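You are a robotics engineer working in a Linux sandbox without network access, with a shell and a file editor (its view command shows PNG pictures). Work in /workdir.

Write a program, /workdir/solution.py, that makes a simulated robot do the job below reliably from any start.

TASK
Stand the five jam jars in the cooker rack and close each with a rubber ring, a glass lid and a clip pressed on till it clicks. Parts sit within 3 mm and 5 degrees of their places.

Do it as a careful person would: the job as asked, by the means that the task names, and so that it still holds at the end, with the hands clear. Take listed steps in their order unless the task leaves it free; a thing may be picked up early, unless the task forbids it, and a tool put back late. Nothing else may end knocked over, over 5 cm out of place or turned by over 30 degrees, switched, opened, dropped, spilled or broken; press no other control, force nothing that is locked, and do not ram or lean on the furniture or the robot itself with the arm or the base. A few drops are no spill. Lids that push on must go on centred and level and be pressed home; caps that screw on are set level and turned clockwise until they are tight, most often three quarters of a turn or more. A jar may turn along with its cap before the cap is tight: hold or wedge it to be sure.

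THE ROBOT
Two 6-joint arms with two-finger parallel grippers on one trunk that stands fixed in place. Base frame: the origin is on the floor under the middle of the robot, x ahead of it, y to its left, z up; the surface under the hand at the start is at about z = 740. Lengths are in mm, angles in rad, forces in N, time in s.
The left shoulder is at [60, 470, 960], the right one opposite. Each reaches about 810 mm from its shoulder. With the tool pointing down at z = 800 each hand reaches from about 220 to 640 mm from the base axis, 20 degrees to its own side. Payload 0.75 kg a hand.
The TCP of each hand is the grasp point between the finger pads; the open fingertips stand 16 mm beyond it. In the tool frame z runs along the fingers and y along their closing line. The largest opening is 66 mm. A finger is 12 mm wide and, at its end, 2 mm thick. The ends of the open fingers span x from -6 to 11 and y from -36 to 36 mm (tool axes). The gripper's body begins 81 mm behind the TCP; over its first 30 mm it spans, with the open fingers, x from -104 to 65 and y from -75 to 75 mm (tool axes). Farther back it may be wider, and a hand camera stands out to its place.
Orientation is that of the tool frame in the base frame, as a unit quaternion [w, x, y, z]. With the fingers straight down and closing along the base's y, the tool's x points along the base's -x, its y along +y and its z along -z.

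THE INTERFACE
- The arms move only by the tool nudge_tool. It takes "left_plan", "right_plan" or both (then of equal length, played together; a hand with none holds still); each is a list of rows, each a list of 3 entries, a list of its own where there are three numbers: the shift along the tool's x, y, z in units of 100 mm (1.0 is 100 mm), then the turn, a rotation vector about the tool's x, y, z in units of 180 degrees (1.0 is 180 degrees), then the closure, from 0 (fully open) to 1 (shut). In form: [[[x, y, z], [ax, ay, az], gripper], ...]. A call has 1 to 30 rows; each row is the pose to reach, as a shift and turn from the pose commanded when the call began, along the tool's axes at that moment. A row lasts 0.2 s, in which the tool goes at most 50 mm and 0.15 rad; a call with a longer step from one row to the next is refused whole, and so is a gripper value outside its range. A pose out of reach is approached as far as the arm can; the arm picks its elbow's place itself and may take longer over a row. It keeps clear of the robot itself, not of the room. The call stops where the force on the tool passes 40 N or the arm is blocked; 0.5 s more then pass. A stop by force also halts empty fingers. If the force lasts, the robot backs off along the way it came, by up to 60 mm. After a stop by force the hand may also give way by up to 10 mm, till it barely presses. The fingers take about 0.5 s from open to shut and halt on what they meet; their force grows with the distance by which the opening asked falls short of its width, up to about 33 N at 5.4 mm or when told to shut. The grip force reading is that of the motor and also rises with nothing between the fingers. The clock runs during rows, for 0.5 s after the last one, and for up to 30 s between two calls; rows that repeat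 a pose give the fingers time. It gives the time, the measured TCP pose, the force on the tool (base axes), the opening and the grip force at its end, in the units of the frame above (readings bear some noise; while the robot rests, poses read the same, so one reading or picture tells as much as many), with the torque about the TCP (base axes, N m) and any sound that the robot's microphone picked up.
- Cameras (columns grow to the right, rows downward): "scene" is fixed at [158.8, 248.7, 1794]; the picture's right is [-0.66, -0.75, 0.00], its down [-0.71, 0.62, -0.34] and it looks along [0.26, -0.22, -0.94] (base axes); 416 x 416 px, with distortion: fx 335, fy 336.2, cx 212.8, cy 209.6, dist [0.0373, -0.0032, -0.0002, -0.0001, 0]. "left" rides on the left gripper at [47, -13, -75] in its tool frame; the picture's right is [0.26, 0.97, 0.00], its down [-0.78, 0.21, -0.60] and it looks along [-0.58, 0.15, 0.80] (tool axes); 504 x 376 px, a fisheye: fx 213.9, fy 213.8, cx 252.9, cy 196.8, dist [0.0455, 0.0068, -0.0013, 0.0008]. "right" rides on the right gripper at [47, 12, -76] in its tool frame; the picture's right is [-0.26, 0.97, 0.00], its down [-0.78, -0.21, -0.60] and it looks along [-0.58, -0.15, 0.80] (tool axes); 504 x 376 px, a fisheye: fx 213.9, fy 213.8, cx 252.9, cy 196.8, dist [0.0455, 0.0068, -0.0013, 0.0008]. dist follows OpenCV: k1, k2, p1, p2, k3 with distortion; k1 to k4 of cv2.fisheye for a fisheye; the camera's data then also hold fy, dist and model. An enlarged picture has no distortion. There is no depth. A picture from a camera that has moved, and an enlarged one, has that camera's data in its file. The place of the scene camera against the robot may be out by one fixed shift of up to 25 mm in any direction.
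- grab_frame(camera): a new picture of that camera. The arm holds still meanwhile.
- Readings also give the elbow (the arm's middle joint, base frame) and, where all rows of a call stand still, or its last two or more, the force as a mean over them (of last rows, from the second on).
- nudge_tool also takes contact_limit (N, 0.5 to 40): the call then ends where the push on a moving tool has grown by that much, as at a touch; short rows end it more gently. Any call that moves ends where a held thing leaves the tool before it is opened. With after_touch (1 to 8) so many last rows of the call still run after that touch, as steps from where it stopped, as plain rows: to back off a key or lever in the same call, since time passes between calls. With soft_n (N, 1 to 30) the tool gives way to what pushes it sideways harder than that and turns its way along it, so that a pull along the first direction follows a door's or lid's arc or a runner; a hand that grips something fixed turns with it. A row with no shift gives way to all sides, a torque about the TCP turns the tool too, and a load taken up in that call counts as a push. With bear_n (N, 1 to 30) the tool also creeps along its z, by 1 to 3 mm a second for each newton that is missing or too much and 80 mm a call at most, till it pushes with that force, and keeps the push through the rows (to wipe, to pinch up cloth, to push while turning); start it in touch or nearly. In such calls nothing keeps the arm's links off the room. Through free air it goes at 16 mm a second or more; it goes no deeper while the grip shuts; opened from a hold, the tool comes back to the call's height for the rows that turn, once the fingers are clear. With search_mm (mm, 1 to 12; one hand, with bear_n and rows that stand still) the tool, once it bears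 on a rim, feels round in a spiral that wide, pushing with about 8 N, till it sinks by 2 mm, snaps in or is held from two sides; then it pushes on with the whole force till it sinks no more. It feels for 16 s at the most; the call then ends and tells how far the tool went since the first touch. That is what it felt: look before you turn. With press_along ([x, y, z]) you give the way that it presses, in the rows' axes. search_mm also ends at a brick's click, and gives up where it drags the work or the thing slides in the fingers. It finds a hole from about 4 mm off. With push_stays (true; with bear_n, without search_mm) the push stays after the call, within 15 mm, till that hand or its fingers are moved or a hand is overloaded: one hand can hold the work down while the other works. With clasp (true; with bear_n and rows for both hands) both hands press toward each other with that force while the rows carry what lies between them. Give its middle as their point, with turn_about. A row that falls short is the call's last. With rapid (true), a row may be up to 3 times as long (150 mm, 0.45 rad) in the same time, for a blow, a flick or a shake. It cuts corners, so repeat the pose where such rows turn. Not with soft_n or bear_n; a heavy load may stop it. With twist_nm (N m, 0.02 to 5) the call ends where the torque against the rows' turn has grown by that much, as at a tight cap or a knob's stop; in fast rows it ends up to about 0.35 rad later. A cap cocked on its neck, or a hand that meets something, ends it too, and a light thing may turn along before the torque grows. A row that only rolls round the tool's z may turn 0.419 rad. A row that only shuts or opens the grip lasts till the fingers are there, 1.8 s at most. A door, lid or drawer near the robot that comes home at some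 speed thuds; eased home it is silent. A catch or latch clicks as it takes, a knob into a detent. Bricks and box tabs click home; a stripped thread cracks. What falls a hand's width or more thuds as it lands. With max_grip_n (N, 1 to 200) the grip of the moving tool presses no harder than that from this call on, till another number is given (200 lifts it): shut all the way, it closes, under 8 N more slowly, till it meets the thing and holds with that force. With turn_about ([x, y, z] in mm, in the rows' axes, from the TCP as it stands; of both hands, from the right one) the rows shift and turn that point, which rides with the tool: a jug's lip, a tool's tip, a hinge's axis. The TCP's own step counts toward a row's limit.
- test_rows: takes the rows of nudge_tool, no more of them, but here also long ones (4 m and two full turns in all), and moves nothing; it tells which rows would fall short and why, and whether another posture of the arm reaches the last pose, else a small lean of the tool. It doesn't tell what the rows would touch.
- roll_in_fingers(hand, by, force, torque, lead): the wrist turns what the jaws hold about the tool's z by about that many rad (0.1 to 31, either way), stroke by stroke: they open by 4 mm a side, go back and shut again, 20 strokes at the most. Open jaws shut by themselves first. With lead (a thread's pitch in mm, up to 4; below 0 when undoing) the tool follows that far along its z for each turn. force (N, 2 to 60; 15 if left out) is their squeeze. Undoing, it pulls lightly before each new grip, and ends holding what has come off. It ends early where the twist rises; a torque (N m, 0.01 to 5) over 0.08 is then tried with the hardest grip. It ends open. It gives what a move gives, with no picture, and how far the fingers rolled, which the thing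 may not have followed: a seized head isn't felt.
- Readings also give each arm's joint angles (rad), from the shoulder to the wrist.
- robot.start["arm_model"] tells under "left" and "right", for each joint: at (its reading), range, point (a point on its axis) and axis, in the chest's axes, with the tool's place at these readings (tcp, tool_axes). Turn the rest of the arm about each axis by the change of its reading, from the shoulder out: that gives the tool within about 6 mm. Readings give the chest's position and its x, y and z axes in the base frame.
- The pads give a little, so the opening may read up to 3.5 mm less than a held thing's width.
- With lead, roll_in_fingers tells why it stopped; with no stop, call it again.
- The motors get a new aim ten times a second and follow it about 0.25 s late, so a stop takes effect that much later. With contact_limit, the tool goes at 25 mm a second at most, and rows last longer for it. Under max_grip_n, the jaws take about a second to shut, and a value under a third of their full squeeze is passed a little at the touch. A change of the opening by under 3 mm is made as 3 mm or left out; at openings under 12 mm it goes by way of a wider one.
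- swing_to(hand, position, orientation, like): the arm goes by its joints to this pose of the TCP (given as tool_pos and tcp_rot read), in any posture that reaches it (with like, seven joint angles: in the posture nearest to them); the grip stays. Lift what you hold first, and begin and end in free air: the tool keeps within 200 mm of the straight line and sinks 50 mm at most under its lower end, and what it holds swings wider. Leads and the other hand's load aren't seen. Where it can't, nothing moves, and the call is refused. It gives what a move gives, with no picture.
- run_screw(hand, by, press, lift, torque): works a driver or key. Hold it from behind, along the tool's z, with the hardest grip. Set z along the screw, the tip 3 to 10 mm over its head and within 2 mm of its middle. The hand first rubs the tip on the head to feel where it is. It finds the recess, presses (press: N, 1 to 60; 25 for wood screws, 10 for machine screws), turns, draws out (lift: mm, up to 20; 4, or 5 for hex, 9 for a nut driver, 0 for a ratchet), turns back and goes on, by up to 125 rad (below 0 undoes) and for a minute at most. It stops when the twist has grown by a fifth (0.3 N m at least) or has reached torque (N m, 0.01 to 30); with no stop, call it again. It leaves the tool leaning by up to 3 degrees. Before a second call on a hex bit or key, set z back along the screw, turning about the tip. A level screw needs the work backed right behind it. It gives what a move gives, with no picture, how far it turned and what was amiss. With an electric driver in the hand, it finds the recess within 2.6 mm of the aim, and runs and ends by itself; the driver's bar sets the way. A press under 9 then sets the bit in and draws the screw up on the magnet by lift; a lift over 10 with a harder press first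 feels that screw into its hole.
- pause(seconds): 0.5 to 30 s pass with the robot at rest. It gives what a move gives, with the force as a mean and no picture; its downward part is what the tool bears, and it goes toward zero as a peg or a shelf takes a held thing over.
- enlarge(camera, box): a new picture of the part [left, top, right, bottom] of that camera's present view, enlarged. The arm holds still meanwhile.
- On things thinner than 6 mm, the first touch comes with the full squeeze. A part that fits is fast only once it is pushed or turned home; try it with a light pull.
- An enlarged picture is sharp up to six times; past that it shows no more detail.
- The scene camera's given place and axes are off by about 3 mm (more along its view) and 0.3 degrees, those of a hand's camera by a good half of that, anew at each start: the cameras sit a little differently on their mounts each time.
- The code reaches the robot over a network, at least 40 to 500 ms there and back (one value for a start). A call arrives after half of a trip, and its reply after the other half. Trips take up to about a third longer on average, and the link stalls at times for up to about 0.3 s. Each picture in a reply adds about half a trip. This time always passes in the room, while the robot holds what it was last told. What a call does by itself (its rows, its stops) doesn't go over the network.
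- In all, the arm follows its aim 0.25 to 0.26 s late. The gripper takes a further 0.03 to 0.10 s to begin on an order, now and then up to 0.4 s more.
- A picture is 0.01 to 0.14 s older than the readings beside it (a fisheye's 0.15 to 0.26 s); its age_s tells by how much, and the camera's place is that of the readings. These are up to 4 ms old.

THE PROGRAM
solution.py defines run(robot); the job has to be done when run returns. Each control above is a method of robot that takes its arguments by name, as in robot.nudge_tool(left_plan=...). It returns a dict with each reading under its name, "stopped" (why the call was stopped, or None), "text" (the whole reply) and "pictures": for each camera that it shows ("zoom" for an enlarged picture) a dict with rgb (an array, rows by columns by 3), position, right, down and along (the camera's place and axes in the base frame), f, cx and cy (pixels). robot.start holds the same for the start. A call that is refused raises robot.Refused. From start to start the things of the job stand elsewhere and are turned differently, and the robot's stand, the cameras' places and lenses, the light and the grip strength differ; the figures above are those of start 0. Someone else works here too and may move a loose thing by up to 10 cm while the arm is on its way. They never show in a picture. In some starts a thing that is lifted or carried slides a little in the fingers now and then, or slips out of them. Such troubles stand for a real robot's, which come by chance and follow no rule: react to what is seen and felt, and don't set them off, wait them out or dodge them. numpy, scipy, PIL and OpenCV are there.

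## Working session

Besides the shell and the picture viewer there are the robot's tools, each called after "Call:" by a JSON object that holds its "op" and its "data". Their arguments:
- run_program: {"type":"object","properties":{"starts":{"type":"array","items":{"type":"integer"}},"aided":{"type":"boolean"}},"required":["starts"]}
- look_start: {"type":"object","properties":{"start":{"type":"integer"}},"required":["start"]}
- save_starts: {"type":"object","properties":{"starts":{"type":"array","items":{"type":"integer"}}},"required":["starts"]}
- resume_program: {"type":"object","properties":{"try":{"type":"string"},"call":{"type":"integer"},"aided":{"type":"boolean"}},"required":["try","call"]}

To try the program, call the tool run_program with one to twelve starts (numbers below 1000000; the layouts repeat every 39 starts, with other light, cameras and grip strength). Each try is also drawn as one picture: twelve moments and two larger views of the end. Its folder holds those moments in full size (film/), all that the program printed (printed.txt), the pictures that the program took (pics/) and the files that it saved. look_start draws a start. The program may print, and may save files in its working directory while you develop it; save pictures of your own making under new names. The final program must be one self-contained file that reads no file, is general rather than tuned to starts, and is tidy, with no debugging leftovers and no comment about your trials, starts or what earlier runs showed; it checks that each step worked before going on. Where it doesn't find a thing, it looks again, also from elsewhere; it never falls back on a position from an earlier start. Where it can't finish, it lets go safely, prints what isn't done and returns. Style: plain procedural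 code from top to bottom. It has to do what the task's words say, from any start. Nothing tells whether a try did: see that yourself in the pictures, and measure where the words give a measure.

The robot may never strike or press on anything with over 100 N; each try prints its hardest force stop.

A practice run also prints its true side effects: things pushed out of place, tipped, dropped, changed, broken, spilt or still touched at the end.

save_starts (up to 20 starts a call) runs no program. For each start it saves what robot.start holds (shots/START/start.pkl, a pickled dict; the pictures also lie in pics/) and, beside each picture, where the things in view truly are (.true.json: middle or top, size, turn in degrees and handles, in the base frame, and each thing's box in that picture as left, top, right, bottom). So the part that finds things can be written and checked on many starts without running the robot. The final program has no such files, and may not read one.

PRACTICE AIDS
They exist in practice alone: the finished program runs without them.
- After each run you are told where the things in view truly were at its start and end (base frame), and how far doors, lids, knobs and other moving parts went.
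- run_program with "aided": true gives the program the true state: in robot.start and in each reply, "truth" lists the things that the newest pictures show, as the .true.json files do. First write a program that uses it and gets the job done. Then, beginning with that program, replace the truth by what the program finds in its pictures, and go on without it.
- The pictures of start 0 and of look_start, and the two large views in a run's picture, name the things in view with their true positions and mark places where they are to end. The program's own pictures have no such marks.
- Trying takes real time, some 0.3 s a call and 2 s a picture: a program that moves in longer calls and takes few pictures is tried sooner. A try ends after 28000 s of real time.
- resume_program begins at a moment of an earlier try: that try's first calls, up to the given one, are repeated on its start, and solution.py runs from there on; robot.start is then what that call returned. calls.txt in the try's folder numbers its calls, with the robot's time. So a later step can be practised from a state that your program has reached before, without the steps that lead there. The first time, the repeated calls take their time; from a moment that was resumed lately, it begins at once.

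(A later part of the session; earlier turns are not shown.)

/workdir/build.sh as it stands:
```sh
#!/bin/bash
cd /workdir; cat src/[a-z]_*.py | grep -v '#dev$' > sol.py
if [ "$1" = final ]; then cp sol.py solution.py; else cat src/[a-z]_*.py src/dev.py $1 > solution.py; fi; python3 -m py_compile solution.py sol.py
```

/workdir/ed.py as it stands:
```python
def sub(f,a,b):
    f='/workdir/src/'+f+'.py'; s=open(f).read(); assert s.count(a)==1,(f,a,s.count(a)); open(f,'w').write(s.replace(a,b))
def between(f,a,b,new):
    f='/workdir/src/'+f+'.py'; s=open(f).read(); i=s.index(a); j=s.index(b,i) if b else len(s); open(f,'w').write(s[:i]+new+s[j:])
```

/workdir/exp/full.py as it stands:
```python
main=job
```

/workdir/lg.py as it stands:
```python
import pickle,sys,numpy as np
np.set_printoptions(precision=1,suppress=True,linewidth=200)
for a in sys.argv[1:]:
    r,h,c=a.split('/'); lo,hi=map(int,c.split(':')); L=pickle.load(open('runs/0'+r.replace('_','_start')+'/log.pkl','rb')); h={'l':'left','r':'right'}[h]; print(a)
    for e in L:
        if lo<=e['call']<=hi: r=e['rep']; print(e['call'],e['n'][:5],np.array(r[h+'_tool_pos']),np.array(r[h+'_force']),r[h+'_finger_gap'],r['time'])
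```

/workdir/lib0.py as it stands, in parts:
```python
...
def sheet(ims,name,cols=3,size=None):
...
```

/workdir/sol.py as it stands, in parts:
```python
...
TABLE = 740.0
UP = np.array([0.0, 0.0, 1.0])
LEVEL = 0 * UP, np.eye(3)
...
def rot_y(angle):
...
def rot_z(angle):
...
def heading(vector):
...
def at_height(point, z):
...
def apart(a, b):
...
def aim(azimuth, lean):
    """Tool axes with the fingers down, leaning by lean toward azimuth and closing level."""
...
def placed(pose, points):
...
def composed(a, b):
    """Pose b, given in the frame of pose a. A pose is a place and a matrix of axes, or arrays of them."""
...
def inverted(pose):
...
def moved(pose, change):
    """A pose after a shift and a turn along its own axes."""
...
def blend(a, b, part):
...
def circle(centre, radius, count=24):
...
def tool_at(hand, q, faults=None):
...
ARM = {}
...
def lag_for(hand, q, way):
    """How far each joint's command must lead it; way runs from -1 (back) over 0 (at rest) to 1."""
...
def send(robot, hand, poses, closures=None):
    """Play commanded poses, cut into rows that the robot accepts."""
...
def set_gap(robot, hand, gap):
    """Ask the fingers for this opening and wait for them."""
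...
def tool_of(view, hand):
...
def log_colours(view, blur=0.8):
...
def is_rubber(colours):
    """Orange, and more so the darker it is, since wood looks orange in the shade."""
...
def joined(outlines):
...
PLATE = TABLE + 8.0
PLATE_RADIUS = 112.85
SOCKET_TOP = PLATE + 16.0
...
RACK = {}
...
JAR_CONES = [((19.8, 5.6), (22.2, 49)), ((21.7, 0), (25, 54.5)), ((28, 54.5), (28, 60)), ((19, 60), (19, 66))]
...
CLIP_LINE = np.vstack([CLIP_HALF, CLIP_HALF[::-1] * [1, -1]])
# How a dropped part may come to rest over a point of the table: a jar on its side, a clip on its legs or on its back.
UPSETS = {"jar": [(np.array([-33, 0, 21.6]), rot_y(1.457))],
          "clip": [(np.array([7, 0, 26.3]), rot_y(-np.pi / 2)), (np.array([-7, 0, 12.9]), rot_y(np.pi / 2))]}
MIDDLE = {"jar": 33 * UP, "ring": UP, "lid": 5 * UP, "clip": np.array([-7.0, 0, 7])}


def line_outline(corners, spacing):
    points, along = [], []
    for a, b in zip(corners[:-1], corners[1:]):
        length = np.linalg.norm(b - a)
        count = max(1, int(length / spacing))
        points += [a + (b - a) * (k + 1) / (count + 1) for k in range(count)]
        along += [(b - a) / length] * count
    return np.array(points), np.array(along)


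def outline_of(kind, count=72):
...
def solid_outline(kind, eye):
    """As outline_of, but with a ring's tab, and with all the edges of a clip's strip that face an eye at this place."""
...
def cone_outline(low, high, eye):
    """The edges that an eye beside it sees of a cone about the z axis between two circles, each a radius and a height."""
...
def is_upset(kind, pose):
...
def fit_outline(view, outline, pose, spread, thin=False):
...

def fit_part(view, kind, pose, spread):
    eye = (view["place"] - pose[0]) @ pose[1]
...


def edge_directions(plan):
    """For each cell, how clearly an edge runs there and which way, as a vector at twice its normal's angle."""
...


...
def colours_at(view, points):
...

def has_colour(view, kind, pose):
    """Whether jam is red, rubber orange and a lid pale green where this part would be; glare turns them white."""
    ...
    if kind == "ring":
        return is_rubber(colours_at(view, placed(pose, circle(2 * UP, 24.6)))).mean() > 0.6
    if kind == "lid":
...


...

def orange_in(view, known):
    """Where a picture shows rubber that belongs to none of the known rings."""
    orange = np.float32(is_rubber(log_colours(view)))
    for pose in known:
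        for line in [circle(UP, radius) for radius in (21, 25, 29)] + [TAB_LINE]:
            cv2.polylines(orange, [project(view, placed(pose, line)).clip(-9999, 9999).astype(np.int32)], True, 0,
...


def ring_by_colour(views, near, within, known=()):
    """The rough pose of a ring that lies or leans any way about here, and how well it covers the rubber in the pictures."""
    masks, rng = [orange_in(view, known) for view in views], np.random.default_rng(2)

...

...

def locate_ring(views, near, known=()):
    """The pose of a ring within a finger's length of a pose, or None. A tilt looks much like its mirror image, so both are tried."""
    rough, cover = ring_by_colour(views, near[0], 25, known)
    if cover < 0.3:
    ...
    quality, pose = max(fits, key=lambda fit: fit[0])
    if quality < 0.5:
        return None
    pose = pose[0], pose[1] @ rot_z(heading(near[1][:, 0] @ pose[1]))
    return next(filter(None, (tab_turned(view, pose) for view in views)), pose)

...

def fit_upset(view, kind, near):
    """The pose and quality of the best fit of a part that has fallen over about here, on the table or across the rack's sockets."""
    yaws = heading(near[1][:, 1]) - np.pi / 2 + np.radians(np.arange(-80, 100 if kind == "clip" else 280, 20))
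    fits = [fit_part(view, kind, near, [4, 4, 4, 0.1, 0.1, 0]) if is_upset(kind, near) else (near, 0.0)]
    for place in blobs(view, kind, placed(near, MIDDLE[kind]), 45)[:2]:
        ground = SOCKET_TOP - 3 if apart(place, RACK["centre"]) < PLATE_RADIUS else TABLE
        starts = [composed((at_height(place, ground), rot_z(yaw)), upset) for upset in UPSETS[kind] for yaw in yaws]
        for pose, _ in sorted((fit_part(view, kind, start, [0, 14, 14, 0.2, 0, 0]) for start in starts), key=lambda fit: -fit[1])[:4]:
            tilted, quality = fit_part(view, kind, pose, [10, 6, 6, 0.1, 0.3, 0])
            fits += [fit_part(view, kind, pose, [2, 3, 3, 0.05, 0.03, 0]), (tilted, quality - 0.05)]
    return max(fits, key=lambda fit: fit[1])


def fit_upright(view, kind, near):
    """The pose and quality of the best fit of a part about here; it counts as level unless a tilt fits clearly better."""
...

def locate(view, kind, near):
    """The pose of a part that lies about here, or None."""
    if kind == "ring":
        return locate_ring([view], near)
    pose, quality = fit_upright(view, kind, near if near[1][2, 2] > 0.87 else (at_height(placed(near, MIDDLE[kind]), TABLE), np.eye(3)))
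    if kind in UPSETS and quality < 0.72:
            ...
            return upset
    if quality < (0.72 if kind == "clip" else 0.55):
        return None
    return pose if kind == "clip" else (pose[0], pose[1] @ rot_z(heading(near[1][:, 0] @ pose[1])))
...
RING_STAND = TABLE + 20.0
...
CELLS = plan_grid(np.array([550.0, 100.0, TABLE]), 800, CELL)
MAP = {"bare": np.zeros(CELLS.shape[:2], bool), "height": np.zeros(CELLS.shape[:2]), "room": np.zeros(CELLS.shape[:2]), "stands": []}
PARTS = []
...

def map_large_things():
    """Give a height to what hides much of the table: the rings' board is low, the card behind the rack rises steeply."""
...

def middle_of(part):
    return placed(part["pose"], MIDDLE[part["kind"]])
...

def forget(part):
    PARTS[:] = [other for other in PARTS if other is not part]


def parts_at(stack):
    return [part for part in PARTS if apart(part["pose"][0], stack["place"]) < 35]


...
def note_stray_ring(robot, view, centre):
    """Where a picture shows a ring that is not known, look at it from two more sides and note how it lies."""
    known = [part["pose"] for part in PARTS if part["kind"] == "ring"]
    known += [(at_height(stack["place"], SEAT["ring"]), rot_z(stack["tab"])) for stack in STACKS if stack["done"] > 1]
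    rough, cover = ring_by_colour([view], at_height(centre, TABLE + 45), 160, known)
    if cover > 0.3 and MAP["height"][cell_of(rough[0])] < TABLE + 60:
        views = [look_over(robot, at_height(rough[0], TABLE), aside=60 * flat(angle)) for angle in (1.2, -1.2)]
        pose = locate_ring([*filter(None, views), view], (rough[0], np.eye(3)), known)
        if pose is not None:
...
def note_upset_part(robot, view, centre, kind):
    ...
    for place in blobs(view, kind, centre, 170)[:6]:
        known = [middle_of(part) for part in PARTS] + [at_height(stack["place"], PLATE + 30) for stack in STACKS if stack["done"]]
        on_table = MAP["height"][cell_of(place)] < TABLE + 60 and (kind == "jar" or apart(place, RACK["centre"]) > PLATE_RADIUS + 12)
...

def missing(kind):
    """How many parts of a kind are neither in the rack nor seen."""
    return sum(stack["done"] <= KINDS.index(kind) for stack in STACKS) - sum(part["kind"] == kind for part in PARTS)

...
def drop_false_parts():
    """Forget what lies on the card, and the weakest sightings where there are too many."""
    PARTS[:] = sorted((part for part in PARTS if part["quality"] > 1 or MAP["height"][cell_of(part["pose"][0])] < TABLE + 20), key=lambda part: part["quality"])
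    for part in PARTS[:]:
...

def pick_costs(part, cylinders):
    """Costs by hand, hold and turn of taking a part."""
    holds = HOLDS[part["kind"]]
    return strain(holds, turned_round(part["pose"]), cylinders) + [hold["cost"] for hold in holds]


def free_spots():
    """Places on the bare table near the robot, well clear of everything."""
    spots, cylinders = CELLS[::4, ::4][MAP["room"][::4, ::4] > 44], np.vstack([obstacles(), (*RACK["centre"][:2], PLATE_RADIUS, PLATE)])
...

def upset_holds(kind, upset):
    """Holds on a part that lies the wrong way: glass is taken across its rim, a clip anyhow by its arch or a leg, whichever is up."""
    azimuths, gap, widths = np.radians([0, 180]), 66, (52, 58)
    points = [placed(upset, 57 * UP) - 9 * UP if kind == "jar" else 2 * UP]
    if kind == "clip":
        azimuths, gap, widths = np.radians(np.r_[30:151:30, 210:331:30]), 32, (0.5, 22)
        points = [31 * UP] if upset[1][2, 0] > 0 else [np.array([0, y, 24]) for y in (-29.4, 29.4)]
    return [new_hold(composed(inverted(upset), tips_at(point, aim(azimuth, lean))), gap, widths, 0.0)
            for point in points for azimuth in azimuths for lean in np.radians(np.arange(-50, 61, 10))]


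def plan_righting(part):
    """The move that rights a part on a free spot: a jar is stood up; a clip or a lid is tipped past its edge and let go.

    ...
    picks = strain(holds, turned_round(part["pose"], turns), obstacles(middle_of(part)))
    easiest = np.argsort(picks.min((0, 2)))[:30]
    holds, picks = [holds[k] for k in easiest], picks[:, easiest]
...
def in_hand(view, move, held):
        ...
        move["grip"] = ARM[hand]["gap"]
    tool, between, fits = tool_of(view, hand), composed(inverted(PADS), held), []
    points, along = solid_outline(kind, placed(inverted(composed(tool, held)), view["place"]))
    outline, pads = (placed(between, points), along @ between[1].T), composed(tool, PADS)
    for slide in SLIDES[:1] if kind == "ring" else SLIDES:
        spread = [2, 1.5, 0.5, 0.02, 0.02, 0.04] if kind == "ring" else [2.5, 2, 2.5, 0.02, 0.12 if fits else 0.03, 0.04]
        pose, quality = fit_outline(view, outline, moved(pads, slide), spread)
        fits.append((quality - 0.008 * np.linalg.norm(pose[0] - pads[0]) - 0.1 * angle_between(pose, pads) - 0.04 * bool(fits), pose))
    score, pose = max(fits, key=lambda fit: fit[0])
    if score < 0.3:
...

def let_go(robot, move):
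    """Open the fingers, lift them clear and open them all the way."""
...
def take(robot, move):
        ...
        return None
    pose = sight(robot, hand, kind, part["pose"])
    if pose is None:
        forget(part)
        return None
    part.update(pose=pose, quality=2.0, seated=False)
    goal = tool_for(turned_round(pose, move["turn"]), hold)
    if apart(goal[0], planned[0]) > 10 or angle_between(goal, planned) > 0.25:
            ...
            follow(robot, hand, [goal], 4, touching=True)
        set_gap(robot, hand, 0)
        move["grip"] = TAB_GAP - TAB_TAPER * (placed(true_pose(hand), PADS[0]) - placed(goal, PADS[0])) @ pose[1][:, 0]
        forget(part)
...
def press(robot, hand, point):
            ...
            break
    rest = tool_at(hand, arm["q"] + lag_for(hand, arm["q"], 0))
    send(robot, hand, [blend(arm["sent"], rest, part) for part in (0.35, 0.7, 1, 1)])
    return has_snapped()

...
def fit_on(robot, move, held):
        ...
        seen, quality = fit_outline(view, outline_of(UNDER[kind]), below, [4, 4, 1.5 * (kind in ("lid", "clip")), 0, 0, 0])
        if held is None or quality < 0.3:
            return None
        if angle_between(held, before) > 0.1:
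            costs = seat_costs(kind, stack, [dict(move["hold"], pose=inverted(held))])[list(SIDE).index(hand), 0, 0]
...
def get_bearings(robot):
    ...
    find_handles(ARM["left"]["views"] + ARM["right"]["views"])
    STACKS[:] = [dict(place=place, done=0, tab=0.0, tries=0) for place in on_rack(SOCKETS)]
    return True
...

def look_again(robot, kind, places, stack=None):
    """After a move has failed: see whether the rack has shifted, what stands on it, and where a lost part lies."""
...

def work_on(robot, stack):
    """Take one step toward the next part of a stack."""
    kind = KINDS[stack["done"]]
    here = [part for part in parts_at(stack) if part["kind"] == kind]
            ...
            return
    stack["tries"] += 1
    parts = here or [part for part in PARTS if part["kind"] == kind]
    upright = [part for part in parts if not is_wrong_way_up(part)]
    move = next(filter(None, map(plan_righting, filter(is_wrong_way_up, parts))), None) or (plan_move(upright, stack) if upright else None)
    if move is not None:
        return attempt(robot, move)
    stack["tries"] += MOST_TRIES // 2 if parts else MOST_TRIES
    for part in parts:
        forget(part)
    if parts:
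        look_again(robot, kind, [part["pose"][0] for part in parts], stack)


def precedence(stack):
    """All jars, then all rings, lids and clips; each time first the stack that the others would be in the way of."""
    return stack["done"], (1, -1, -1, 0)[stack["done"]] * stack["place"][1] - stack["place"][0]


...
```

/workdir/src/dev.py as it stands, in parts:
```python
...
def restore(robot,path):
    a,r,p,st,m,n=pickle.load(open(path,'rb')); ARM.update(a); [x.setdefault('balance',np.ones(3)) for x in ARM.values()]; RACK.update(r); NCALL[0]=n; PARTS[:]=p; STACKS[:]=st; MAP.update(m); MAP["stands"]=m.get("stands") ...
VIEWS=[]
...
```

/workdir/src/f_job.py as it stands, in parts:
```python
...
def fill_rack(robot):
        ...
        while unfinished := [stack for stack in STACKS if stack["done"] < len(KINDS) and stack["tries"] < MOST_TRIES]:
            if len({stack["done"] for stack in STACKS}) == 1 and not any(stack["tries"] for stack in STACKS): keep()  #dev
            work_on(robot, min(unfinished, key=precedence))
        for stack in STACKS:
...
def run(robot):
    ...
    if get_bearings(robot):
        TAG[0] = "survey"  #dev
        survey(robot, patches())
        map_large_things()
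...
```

```bash
cd /workdir && cat >> t60.py <<'E'
print(sorted((round(x[0],2),x[4],x[5]) for x in S['ring'])[:20])
print(sorted((round(x[0],2),x[4],x[5]) for x in S['jar'])[-8:])
E
OMP_NUM_THREADS=1 timeout 500 python3 t60.py | tail -2; cat t53.py | head -20
```

```text
[(np.float64(0.0), '037_start158', 917), (np.float64(0.0), '037_start158', 943), (np.float64(0.0), '037_start158', 967), (np.float64(0.38), '029_start53', 506), (np.float64(0.38), '037_start91', 638), (np.float64(0.38), '037_start96', 621), (np.float64(0.42), '029_start56', 436), (np.float64(0.42), '029_start56', 461), (np.float64(0.42), '029_start58', 507), (np.float64(0.42), '037_start118', 806), (np.float64(0.42), '037_start119', 565), (np.float64(0.42), '037_start119', 666), (np.float64(0.42), '037_start158', 1068), (np.float64(0.42), '037_start173', 618), (np.float64(0.42), '037_start91', 565), (np.float64(0.46), '029_start39', 547), (np.float64(0.46), '029_start40', 518), (np.float64(0.46), '029_start40', 544), (np.float64(0.46), '029_start41', 541), (np.float64(0.46), '029_start41', 565)]
[(np.float64(0.19), '029_start47', 412), (np.float64(0.19), '029_start50', 414), (np.float64(0.19), '037_start119', 508), (np.float64(0.19), '037_start127', 374), (np.float64(0.2), '037_start127', 516), (np.float64(0.21), '029_start40', 322), (np.float64(0.21), '037_start118', 360), (np.float64(0.33), '037_start173', 565)]
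from t14 import *
import time
def draw(v,kind,pose,txt):
    im=v['rgb'].copy(); eye=(v['place']-pose[0])@pose[1]
    o=joined([cone_outline(*c,eye) for c in JAR_CONES]) if kind=='jar' and is_upset(kind,pose) else solid_outline(kind,eye)
    px=project(v,placed(pose,o[0])); m=px.mean(0); r=int(abs(px-m).max()*1.3)+5
    im=cv2.resize(cv2.getRectSubPix(im,(2*r+1,2*r+1),tuple(m)),(320,320),interpolation=cv2.INTER_CUBIC)
    for q in (px[::2]-m+r+.5)*320/(2*r+1): cv2.circle(im,tuple(np.int32(q.round())),1,(0,0,255),-1)
    return cv2.putText(im,txt,(5,20),0,.6,(255,255,0),2)
if __name__=='__main__':
  ims=[]
  for d,kind,p,calls in (('029_start43','jar',(549,16),(220,355,379,477,1007,1022,1082,262)),('029_start42','clip',None,(927,933,936,939))):
    state('runs/'+d,0); V={v['call']:v for v in balanced_views('runs/'+d)}
    for c in calls:
        v=V[c]; t=time.time()
        if p is None:
            g=plan_grid(np.array([770,500,765.]),100,1); m=(sample(log_colours(v),project(v,g)).mean(2)>5.2); p=np.median(g[m],0)[:2]; print(p)
        pose,q=fit_upset(v,kind,np.array([*p,740.]))
        up=spot(v,kind,np.array([*p,740.]),30,1)
        print(c,round(q,2),placed(pose,MIDDLE[kind]).round(1),pose[1][:,2].round(2),pose[1][2,0].round(2),round(time.time()-t,1),[round(q,2) for q,_ in up]); ims.append(draw(v,kind,pose,'%d %.2f'%(c,q)))
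```

```bash
cd /workdir && cat > p1.py <<'E'
from ed import *
# --- upsets
between('c_parts','# How a dropped part may come to rest','MIDDLE = ','')
sub('c_parts','''MIDDLE = {"jar": 33 * UP, "ring": UP, "lid": 5 * UP, "clip": np.array([-7.0, 0, 7])}

''','''MIDDLE = {"jar": 33 * UP, "ring": UP, "lid": 5 * UP, "clip": np.array([-7.0, 0, 7])}


def clip_standing_on(a, b):
    axes = rot_y(-np.pi / 2) @ rot_z(np.pi / 2 - heading(b - a))
    return at_height(-axes @ MIDDLE["clip"], 0.2 - axes[2, :2] @ a), axes


# How a dropped part may come to rest over a point of the table: a jar on its side, a clip on any two outer corners.
UPSETS = {"jar": [(np.array([-33, 0, 21.6]), rot_y(1.457))],
          "clip": [clip_standing_on(*CLIP_LINE[[a, b]]) for a, b in ((11, 0), (0, 3), (3, 5), (5, 6))]}

''')
between('c_parts','def fit_part(','def edge_directions','''def fit_part(view, kind, pose, spread, within=LEVEL):
    """As fit_outline, for a part; the spread holds for the frame in which the part has the pose within."""
    eye = (view["place"] - pose[0]) @ pose[1]
    lying = kind == "jar" and is_upset(kind, pose)
    points, along = joined([cone_outline(*cone, eye) for cone in JAR_CONES]) if lying else solid_outline(kind, eye)
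    frame, quality = fit_outline(view, (placed(within, points), along @ within[1].T), composed(pose, inverted(within)), spread)
    return composed(frame, within), quality


''')
between('c_parts','def fit_upset(','def fit_upright','''def fit_upset(view, kind, near):
    """The pose and quality of the best fit of a part that has fallen over about here, on the table or across the rack's sockets."""
    fits = [fit_part(view, kind, near, [4, 4, 4, 0.1, 0.1, 0]) if is_upset(kind, near) else (near, 0.0)]
    for place in blobs(view, kind, placed(near, MIDDLE[kind]), 45)[:2]:
        ground = at_height(place, SOCKET_TOP - 3 if apart(place, RACK["centre"]) < PLATE_RADIUS else TABLE)
        rough = [(*fit_part(view, kind, composed((ground, rot_z(yaw)), upset), [14, 14, 0, 0, 0, 0.2], upset), upset)
                 for upset in UPSETS[kind] for yaw in np.radians(np.arange(0, 360, 20))]
        for pose, _, upset in sorted(rough, key=lambda fit: -fit[1])[:6]:
            tilted, quality = fit_part(view, kind, pose, [6, 6, 10, 0, 0.3, 0.1], upset)
            fits += [fit_part(view, kind, pose, [3, 3, 2, 0, 0.03, 0.05], upset), (tilted, quality - 0.05)]
    return max(fits, key=lambda fit: fit[1])


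''')
sub('c_parts','''def locate(view, kind, near):
    """The pose of a part that lies about here, or None."""
    if kind == "ring":
        return locate_ring([view], near)
''','''def locate(view, kind, near):
    """The pose of a part that lies about here, or None."""
    if kind == "ring":
        return locate_ring([view], near)
''')
sub('c_parts','''def orange_in(view, known):
    """Where a picture shows rubber that belongs to none of the known rings."""
    orange = np.float32(is_rubber(log_colours(view)))
    for pose in known:
''','''def orange_in(view):
    """Where a picture shows rubber that belongs to none of the known rings."""
    orange = np.float32(is_rubber(log_colours(view)))
    for pose in known("ring"):
''')
sub('c_parts','def ring_by_colour(views, near, within, known=()):','def ring_by_colour(views, near, within):')
sub('c_parts','[orange_in(view, known) for view in views]','[orange_in(view) for view in views]')
sub('c_parts','def locate_ring(views, near, known=()):','def locate_ring(views, near):')
sub('c_parts','ring_by_colour(views, near[0], 25, known)','ring_by_colour(views, near[0], 25)')
sub('c_parts','''    if quality < 0.5:
        return None
    pose = pose[0], pose[1] @ rot_z(heading(near[1][:, 0] @ pose[1]))
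''','''    if quality < 0.5 or is_known("ring", pose):
        return None
    pose = pose[0], pose[1] @ rot_z(heading(near[1][:, 0] @ pose[1]))
''')
sub('c_parts','''    if quality < (0.72 if kind == "clip" else 0.55):
''','''    if quality < (0.72 if kind == "clip" else 0.55) or is_known(kind, pose):
''')
# --- world
between('d_world','def map_large_things','def middle_of','''def is_on_the_board(part):
    return part["kind"] == "ring" and abs(part["pose"][0][2] - RING_STAND) < 6 and apart(part["pose"][0], RACK["centre"]) > PLATE_RADIUS + 15


def from_stands(points):
    return np.min([apart(points, place) for place in MAP["stands"]], 0, initial=np.inf)


def map_large_things():
    """Give a height to what hides much of the table: the rings' board is low, the card behind the rack rises steeply.

    The board's stands are known by the rings on them; if some are bare, they may be anywhere else on the board.
    """
    solid = cv2.morphologyEx(np.uint8(~MAP["bare"]), cv2.MORPH_OPEN, cv2.getStructuringElement(cv2.MORPH_ELLIPSE, (15, 15)))
    labels = cv2.connectedComponents(solid)[1]
    MAP["stands"] = [part["pose"][0] for part in PARTS if is_on_the_board(part)] or MAP["stands"]
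    MAP["by the stands"] |= from_stands(CELLS) < 120
    board = (solid > 0) & MAP["by the stands"] & np.isin(labels, [labels[cell_of(place)] for place in MAP["stands"]])
    board_top = np.where((from_stands(CELLS) > 50) & (len(MAP["stands"]) < len(STACKS)), RING_STAND + 3, TABLE + 10)
    ahead = CELLS - RACK["centre"]
    card = (solid > 0) & ~board & (ahead[..., 0] > 125) & (abs(ahead[..., 1]) < 380)
    rise = np.minimum(3 * CELL * cv2.distanceTransform(solid, cv2.DIST_L2, 5), 260)
    MAP["height"] = np.maximum(cv2.dilate(card * (TABLE + rise), np.ones((5, 5))), board * board_top)
    MAP["room"] = CELL * cv2.distanceTransform(1 - solid, cv2.DIST_L2, 5)


''')
sub('d_world','''MAP = {"bare": np.zeros(CELLS.shape[:2], bool), "height": np.zeros(CELLS.shape[:2]), "room": np.zeros(CELLS.shape[:2]), "stands": []}''',
'''NOWHERE = np.zeros(CELLS.shape[:2], bool)
MAP = {"bare": NOWHERE.copy(), "by the stands": NOWHERE.copy(), "height": 0.0 * NOWHERE, "room": 0.0 * NOWHERE, "stands": []}''')
sub('d_world','''def parts_at(stack):''','''def known(kind):
    """The poses of all parts of a kind that have been noted or are in a stack."""
    return ([part["pose"] for part in PARTS if part["kind"] == kind]
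            + [(at_height(stack["place"], SEAT[kind]), rot_z(stack["tab"])) for stack in STACKS if stack["done"] > KINDS.index(kind)])


def is_known(kind, pose):
    return any(np.linalg.norm(pose[0] - other[0]) < 8 for other in known(kind))


def parts_at(stack):''')
sub('d_world','''    known = [part["pose"] for part in PARTS if part["kind"] == "ring"]
    known += [(at_height(stack["place"], SEAT["ring"]), rot_z(stack["tab"])) for stack in STACKS if stack["done"] > 1]
    rough, cover = ring_by_colour([view], at_height(centre, TABLE + 45), 160, known)
''','''    rough, cover = ring_by_colour([view], at_height(centre, TABLE + 45), 160)
''')
sub('d_world','(rough[0], np.eye(3)), known)','(rough[0], np.eye(3)))')
between('d_world','        known = [middle_of(part) for part in PARTS]','def missing','''        taken = [middle_of(part) for part in PARTS] + [at_height(stack["place"], PLATE + 30) for stack in STACKS if stack["done"]]
        on_table = MAP["height"][cell_of(place)] < TABLE + 60 and (kind == "jar" or apart(place, RACK["centre"]) > PLATE_RADIUS + 12)
        if missing(kind) > 0 and on_table and all(apart(place, other) > 38 for other in taken):
            pose = sight(robot, view["hand"], kind, (at_height(place, TABLE), np.eye(3)))
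            if pose is not None and all(apart(placed(pose, MIDDLE[kind]), other) > 38 for other in taken):
                remember(kind, pose, 1.5)


''')
sub('d_world','''    return sum(stack["done"] <= KINDS.index(kind) for stack in STACKS) - sum(part["kind"] == kind for part in PARTS)''','''    return len(STACKS) - len(known(kind))''')
sub('d_world','''MAP["height"][cell_of(part["pose"][0])] < TABLE + 20)''','''MAP["height"][cell_of(part["pose"][0])] < TABLE + 25)''')
# --- plan
between('e_plan','def pick_costs','def free_spots','''def pick_costs(part, cylinders):
    """Costs by hand, hold and turn of taking a part; a ring that lies round a stand or a jar's neck leaves no room for a pinch."""
    holds, necks = HOLDS[part["kind"]], MAP["stands"] + [stack["place"] for stack in STACKS if stack["done"] in (1, 2)]
    snug = part["kind"] == "ring" and any(apart(part["pose"][0], neck) < 8 for neck in necks)
    return strain(holds, turned_round(part["pose"]), cylinders) + [hold["cost"] + (np.inf if snug and hold["pinch"] is not None else 0) for hold in holds]


''')
between('e_plan','def upset_holds','def plan_righting','''def upset_holds(kind, upset):
    """Holds on a part that lies the wrong way: glass is taken across, a clip anyhow by its arch or a leg, whichever is up."""
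    azimuths, gap, widths = np.radians([0, 180]), 66, (42, 58)
    points = placed(upset, [57 * UP, 25 * UP]) - 9 * UP if kind == "jar" else [2 * UP]
    if kind == "clip":
        azimuths, gap, widths = np.radians(np.r_[30:151:30, 210:331:30]), 32, (0.5, 22)
        points = placed(upset, [[12.5, 0, 7], [-18, 29.4, 7], [-18, -29.4, 7]]) - 7 * UP
        points = points[points[:, 2] > points[:, 2].max() - 2]
    return [new_hold(composed(inverted(upset), tips_at(point, aim(azimuth, lean))), gap, widths, 0.0)
            for point in points for azimuth in azimuths for lean in np.radians(np.arange(-50, 61, 10))]


''')
sub('e_plan','np.argsort(picks.min((0, 2)))[:30]','np.argsort(picks.min((0, 2)))[:48]')
# --- job
sub('f_job','''    pose = sight(robot, hand, kind, part["pose"])
    if pose is None:
        forget(part)
        return None
    part.update(pose=pose, quality=2.0, seated=False)
''','''    forget(part)
    pose = sight(robot, hand, kind, part["pose"])
    if pose is None:
        return None
    part.update(pose=pose, quality=2.0, seated=False)
    PARTS.append(part)
''')
sub('f_job','''        set_gap(robot, hand, 0)
        move["grip"] =''','''        if ARM[hand]["force"][2] > 15:
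            ease_off(robot, hand)
        set_gap(robot, hand, 0)
        move["grip"] =''')
sub('f_job','''    rest = tool_at(hand, arm["q"] + lag_for(hand, arm["q"], 0))
    send(robot, hand, [blend(arm["sent"], rest, part) for part in (0.35, 0.7, 1, 1)])
''','''    ease_off(robot, hand)
''')
sub('f_job','''def let_go(robot, move):''','''def ease_off(robot, hand):
    """Take the command back to where the hand is, so that it no longer bears on anything."""
    arm = ARM[hand]
    rest = tool_at(hand, arm["q"] + lag_for(hand, arm["q"], 0))
    send(robot, hand, [blend(arm["sent"], rest, part) for part in (0.35, 0.7, 1, 1)])


def let_go(robot, move):''')
between('f_job','    tool, between, fits = tool_of','    score, pose = max','''    tool, between, fits = tool_of(view, hand), composed(inverted(PADS), held), []
    points, along = solid_outline(kind, placed(inverted(composed(tool, held)), view["place"]))
    outline, pads = (placed(between, points), along @ between[1].T), composed(tool, PADS)
    for slide in SLIDES[:1] if kind == "ring" else SLIDES:
        spread = [2, 1.5, 0.5, 0.02, 0.02, 0.04] if kind == "ring" else [2.5, 2, 2.5, 0.02, 0.12 if fits else 0.03, 0.04]
        pose, quality = fit_outline(view, outline, moved(pads, slide), spread)
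        fits.append((quality - 0.008 * np.linalg.norm(pose[0] - pads[0]) - 0.1 * angle_between(pose, pads) - 0.04 * bool(fits), pose))
''')
E
python3 p1.py && ./build.sh exp/full.py && grep -n "force" runs/037_start118/out.txt | head -5; python3 lg.py 37_118/r/535:550 | cut -c1-200
```

```text
123:[546] STOP stopped in row 1 (right hand): the force on the tool passed its limit at 40 N (the readings are from after the stop); the commanded pose is now the measured one
133:[575] STOP stopped in row 1 (right hand): the force on the tool passed its limit at 40 N (the readings are from after the stop); the commanded pose is now the measured one
37_118/r/535:550
536 swing [ 295.  -331.5  894.4] [ 3.2  2.6 -0.5] 65.9 765.3
537 nudge [ 294.8 -331.6  894.3] [1.9 0.6 0.5] 65.9 766.1
538 nudge [ 294.1 -330.3  798.6] [ 1.4 -0.8  1.1] 65.9 768.2
540 nudge [ 293.9 -330.4  798.2] [ 0.4 -0.2  1.5] 32.1 770.4
541 nudge [ 294.4 -327.9  782.3] [0.8 0.4 2.3] 32.1 771.8
542 nudge [ 293.2 -329.   772. ] [0.5 0.  1.6] 32.1 773.5
543 nudge [ 293.4 -327.   763.4] [-0.7  0.2  1.9] 32.1 775.1
544 nudge [ 293.1 -327.5  762.1] [-1.8 -1.3  2.4] 32.1 776.4
545 nudge [ 293.6 -327.5  756.9] [-9.7 -4.6 22.7] 32.1 778.0
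546 nudge [ 295.3 -325.6  757.9] [0.8 0.6 1.9] 22.8 778.9
547 nudge [ 295.2 -325.8  757.8] [-0.4  1.2  0.7] 31.8 780.4
548 nudge [ 296.8 -325.3  804. ] [-0.4  0.7 -3.3] 31.8 782.6
549 nudge [ 297.2 -325.6  804.8] [-1.2 -0.6 -2.4] 65.8 784.1
550 nudge [ 298.  -327.8  895.5] [-0.2 -0.8 -3.2] 65.8 786.1
```

```bash
cd /workdir && cat > p2.py <<'E'
from ed import *
sub('f_job','''        if held is None or quality < 0.3:
            return None
''','''        if kind == "lid" and not stack["reopened"] and rubber_share(view, seen) < 0.2:
            say("RING GONE")  #dev
            stack.update(done=1, reopened=True)
            return None
        if held is None or quality < 0.3:
            return None
''')
sub('c_parts','''def has_colour(view''','''def rubber_share(view, pose):
    return is_rubber(colours_at(view, placed(pose, circle(2 * UP, 24.6)))).mean()


def has_colour(view''')
sub('c_parts','''        return is_rubber(colours_at(view, placed(pose, circle(2 * UP, 24.6)))).mean() > 0.6''','''        return rubber_share(view, pose) > 0.6''')
sub('f_job','dict(place=place, done=0, tab=0.0, tries=0)','dict(place=place, done=0, tab=0.0, tries=0, reopened=False)')
sub('f_job','''def look_again(robot''','''def map_table(robot):
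    """Look over the whole table, and note afresh where the card, the board and the rings on it are."""
    TAG[0] = "survey"  #dev
    MAP["bare"][:] = False
    PARTS[:] = [part for part in PARTS if not is_on_the_board(part)]
    survey(robot, patches())
    map_large_things()
    drop_false_parts()
    say("missing", [missing(kind) for kind in KINDS], RACK)  #dev
    search(robot, KINDS, RACK["centre"])
    map_large_things()


def look_again(robot''')
between('f_job','''        TAG[0] = "survey"  #dev
        survey(robot, patches())''','        keep()  #dev\n        fill_rack','''        map_table(robot)
''')
between('f_job','''    stack["tries"] += 1
    parts = here or''','def precedence','''    stack["tries"] += 1
    if any(is_on_the_board(part) and from_stands(part["pose"][0]) > 6 for part in PARTS):
        say("BOARD MOVED")  #dev
        return map_table(robot)
    parts = here or [part for part in PARTS if part["kind"] == kind]
    strays = [part for part in parts if not part["seated"] and apart(part["pose"][0], RACK["centre"]) < PLATE_RADIUS + 10]
    move = next_move(strays, stack) or next_move(parts, stack)
    if move is not None:
        return attempt(robot, move)
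    say("NO MOVE", kind, [part["pose"][0] for part in parts])  #dev
    for part in parts:
        forget(part)
    look_again(robot, kind, [part["pose"][0] for part in parts] or [stack["place"]], stack)
    stack["tries"] += MOST_TRIES // 2 if any(part["kind"] == kind for part in PARTS) else MOST_TRIES


''')
sub('f_job','''def work_on(robot, stack):
    """Take one step toward the next part of a stack."""
''','''def next_move(parts, stack):
    upright = [part for part in parts if not is_wrong_way_up(part)]
    return next(filter(None, map(plan_righting, filter(is_wrong_way_up, parts))), None) or (plan_move(upright, stack) if upright else None)


def work_on(robot, stack):
    """Take one step toward the next part of a stack; one that lies astray in the rack is used first."""
''')
E
python3 p2.py && sed -i 's/MAP.update(m); MAP\["stands"\]/MAP.update(m); [s.setdefault("reopened",False) for s in STACKS]; MAP["stands"]/' t14.py src/dev.py && ./build.sh exp/full.py && python3 show2.py 3 420 37_158/917 37_158/943 37_158/967 37_158/1068 37_91/638 37_96/621
```

```text
(no output)
```

View /workdir/v/a.png

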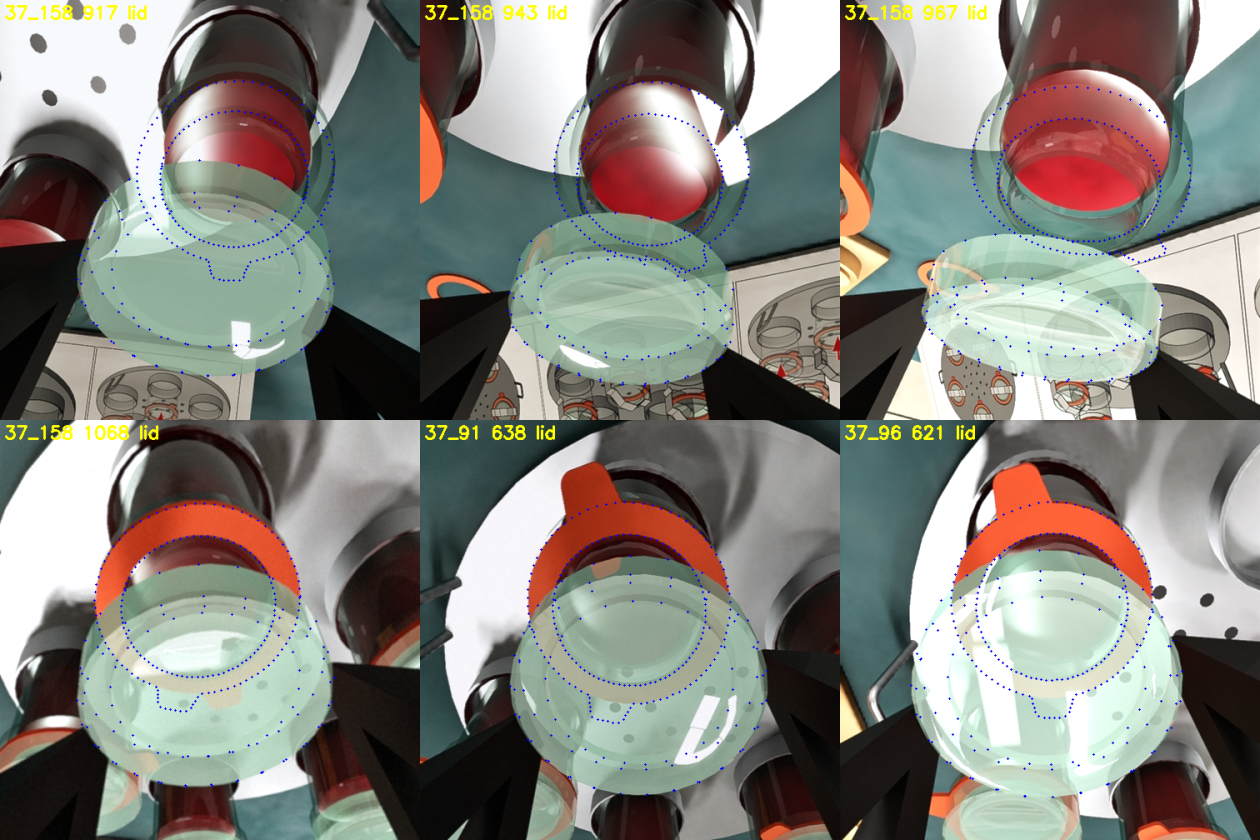

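```bash
cd /workdir && grep -n -A12 "INJECT" runs/037_start91/out.txt | sed -n '/\[7[0-9][0-9]\]/p' | cut -c1-160 | head -30; grep -n -B8 -A3 "NO MOVE" runs/037_start96/out.txt | cut -c1-170 | head -40; python3 -c "
from sol import *
np.set_printoptions(precision=1,suppress=True)
for u in UPSETS['clip']: print(u[0], u[1][2], placed(u,np.c_[CLIP_LINE,[7]*12])[:,2], len(upset_holds('clip',u)))
"
```

```text
175:[765] INJECT down [ 419.7 -116.5  927. ]
176-[766] TEXT heard: thud
177-[767] PUT FAILED 0.0
178-[772]   upset clip 0.35 [ -6.8 -16.2  13.4] deg [-33.3  85.3  33.3]
179-[772]   sight clip 0.12 [-0.5 -1.  -0.8] deg [ 0.   0.  -2.7]
180-[773]   upset clip 0.26 [-4.6 13.6 12.9] deg [ 35.6  86.1 -34.8]
181-[773]   sight clip 0.06 [-0.6  0.8 -0.3] deg [ 0.   0.  -2.1]
182-[776] rack seen [-0.1  0.2  0. ] -0.27
183-[780]   upset clip 0.49 [  5.4 -16.3  13.9] deg [-33.6  86.2  33.2]
184-[780]   sight clip 0.06 [-1.   0.2 -0.2] deg [ 0.   0.  -1.2]
185-[781]   upset clip 0.43 [16.1 -7.7 25.7] deg [ 50.2 -80.1  49.7]
186-[781]   sight clip 0.38 [-0.   3.8  2.3] deg [-8.8  1.1  1.7]
187-[785]   upset clip 0.6 [-3.1 -7.2 13. ] deg [-34.6  85.8  34.2]
34-[253]   sight jar 0.8 [1.2 0.2 0.6] deg [  0.   0. -60.]
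35-[253] MOVE jar left 20 66 0.22 [337.3 225.7 740. ] -> [502.5  73.4 748. ] seat
36-[258]   sight jar 0.81 [-0.8  0.4 -0.3] deg [0. 0. 0.]
37-[265] grip jar 54.8 miss [ 0.3 -0.4  0.3] F [ 0.9 -0.1  2.9] 12.79
38-[271]   held jar 0.89 [-1.2  0.4  0.6] deg [ 0.3  0.5 -0.1]
39-[271]   under socket 0.78 [ 0.5 -0.2  0. ] deg [0. 0. 0.]
40-[276] down True miss [ 0.5 -1.   1.3] F [0.6 0.3 4. ] 54.8
41-[279]   sight jar 0.79 [ 1.4 -1.2 -0.1] deg [  0.   0. -75.]
42:[279] NO MOVE jar [array([662.7, 306.3, 762. ])]
43-[284]   upset jar 0.79 [-26.5  14.   22.4] deg [ 22.6  81.  -23.6]
44-[289] rack seen [-0.2 -0.2  0. ] 0.09
45:[289] NO MOVE jar [array([662.2, 306.3, 762.4])]
46-[295]   upset jar 0.79 [-26.2  14.1  22.3] deg [ 21.1  81.5 -25.5]
47-[300] rack seen [ 0.  -0.3  0. ] -0.08
48-[300] MOVE ring right 32 32 1.43 [ 599.6 -269.2  760. ] -> [504.4  72.  808. ] seat
--
185-[847] MOVE clip left -40 66 0.62 [351.7 198.4 740.5] -> [443.  -54.  821.4] seat
186-[852]   sight clip 0.92 [0.5 0.7 0.1] deg [ 0.  0. -0.]
187-[859] grip clip 61.3 miss [ 0.4  0.  -0.6] F [-2.7  3.4  2.8] 12.96
188-[867]   held clip 0.79 [ 1.2 -0.2  0.4] deg [-0.6 -0.8  1. ]
189-[867]   under lid 0.81 [-0.2  0.1  0.4] deg [0. 0. 0.]
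190-[874] down True miss [ 0.8 -0.5  1.7] F [-0.9  1.7  2.5] 61.3
191-[879] press 22 F [-1.8  2.6 18.1] moved [ 0.1 -0.5 -1.9] 0.35 ['heard: snap']
192-[883]   left clip 0.87 [-0.3 -0.8  0.6] deg [-0.1 -0.5 -2.1]
193:[883] NO MOVE jar [array([662. , 306.4, 762.3])]
194-[888]   upset jar 0.77 [-26.1  14.   22.3] deg [ 22.5  80.9 -23.5]
195-[893] rack seen [ 0.2 -0.1  0. ] -0.28
196:[893] NO MOVE jar [array([661.9, 306.5, 762.3])]
197-[899]   upset jar 0.77 [-25.9  14.2  22.4] deg [ 22.6  81.1 -23.6]
198-[904] rack seen [-0.   0.1  0. ] -0.08
199-[906] kept end
[ 7.   0.  26.5] [1. 0. 0.] [ 0.2  4.8  8.2 26.5 26.5 39.  39.  26.5 26.5  8.2  4.8  0.2] 120
[ 7.   7.  29.5] [-0.1 -1.   0. ] [ 0.2  3.6  1.7  0.2  7.8 19.5 37.4 51.2 58.8 60.3 59.  63.2] 120
[ 7.   3.7 15.6] [-0.9 -0.5  0. ] [21.5 19.6 15.8  0.2  4.2  0.2  9.6 27.  30.9 46.5 48.6 54.5] 120
[ 7.   0.  12.7] [-1. -0.  0.] [39.  34.4 31.  12.7 12.7  0.2  0.2 12.7 12.7 31.  34.5 39. ] 240
```

```bash
cd /workdir && python3 show2.py 4 320 37_91/760:800
```

```text
(no output)
```

View /workdir/v/a.png

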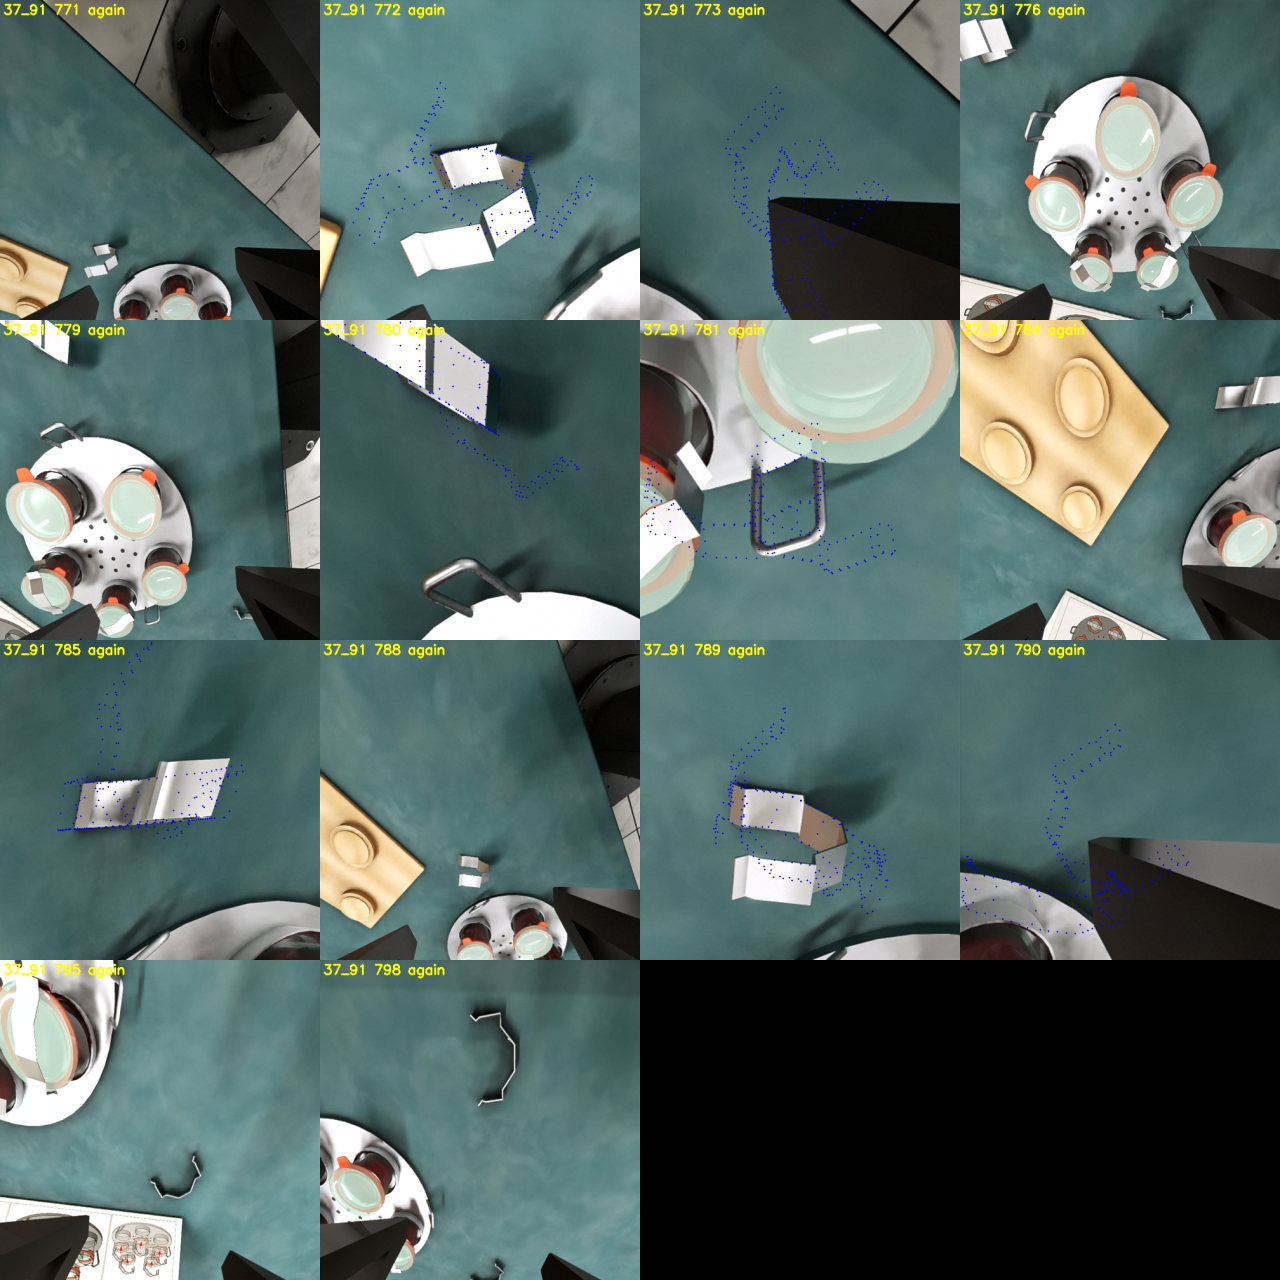

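```bash
cd /workdir && cat > t61.py <<'E'
from t53 import *
np.set_printoptions(precision=1,suppress=True,linewidth=200)
ims=[]
state('runs/037_start91',-1); PARTS[:]=[]
V=[v for v in balanced_views('runs/037_start91') if v['call']>770]
for v in V:
    for what,kind,pose,q,e in v.get('notes',[]):
        if what=='upset':
            v['fingers']=np.float32(v['fingers']); t=time.time()
            us,q2=fit_upset(v,kind,e)
            print(v['call'],e[0],round(q,2),round(q2,2),placed(us,MIDDLE[kind]),(us[1][2]*100).round(),round(time.time()-t,1),flush=True)
            if q2>0.6: ims.append(draw(v,kind,us,'%d %.2f'%(v['call'],q2)))
    if v['call']>900: break
sheet(ims[:16],'a',4)
E
OMP_NUM_THREADS=1 timeout 550 python3 t61.py
```

```text
772 [ 448.9 -171.   740. ] 0.35 0.78 [ 439.8 -174.9  770.6] [  -8. -100.    0.] 6.9
773 [322.9 -15.  740. ] 0.26 0.43 [328.1  -2.2 769.9] [  -8. -100.    3.] 4.3
780 [ 436. -172.  740.] 0.49 0.64 [ 440.3 -175.9  770.3] [  -8. -100.   -0.] 7.3
781 [492. 116. 740.] 0.43 0.44 [496.5 121.2 761.4] [-85. -52.   2.] 6.8
785 [ 440. -176.  740.] 0.6 0.79 [ 441.3 -177.4  769.6] [  -8. -100.   -2.] 7.2
789 [ 442. -170.  740.] 0.35 0.8 [ 439.2 -174.5  770.1] [  -8. -100.    0.] 6.8
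790 [364. -74. 740.] 0.34 0.46 [365.8 -59.7 768.4] [ -8. -99.  10.] 4.6
813 [ 414. -244.  740.] 0.27 0.42 [ 418.6 -237.3  768.6] [ -8. -99.  12.] 4.0
825 [722. 292. 740.] 0.31 0.47 [731.7 292.2 770.7] [  -8. -100.   -4.] 4.0
829 [946. 298. 740.] 0.3 0.3 [958.2 300.9 761.8] [ -6. -98. -21.] 10.1
838 [ 814. -230.  740.] 0.24 0.26 [ 825.2 -214.5  770.8] [  -8. -100.    2.] 4.3
847 [740. 520. 740.] 0.36 0.49 [749.3 522.5 771. ] [  -8. -100.   -4.] 4.5
851 [552. 532. 740.] 0.26 0.56 [563.7 535.8 770.2] [  -8. -100.   -3.] 4.4
866 [ 448. -174.  740.] 0.38 0.79 [ 439.7 -175.5  771.8] [  -8. -100.   -0.] 6.3
867 [310.  30. 740.] 0.37 0.45 [314.6  42.8 764.9] [ -8. -99.  11.] 4.5
871 [ 440. -178.  740.] 0.35 0.7 [ 439.3 -175.4  770.6] [  -8. -100.   -0.] 7.7
875 [ 440. -170.  740.] 0.5 0.81 [ 438.8 -174.9  769.7] [  -8. -100.    0.] 6.6
879 [ 430. -182.  740.] 0.39 0.78 [ 439.7 -174.3  770.2] [  -8. -100.    0.] 6.4
880 [ 352. -146.  740.] 0.31 0.48 [ 358.9 -136.4  765.8] [ -7. -99.  13.] 4.5
886 [364. 142. 740.] 0.37 0.37 [367.  143.9 759.9] [100.  -0.  -6.] 4.9
899 [324. -50. 740.] 0.35 0.55 [326.1 -61.3 770.5] [  -8. -100.   -3.] 4.8
```

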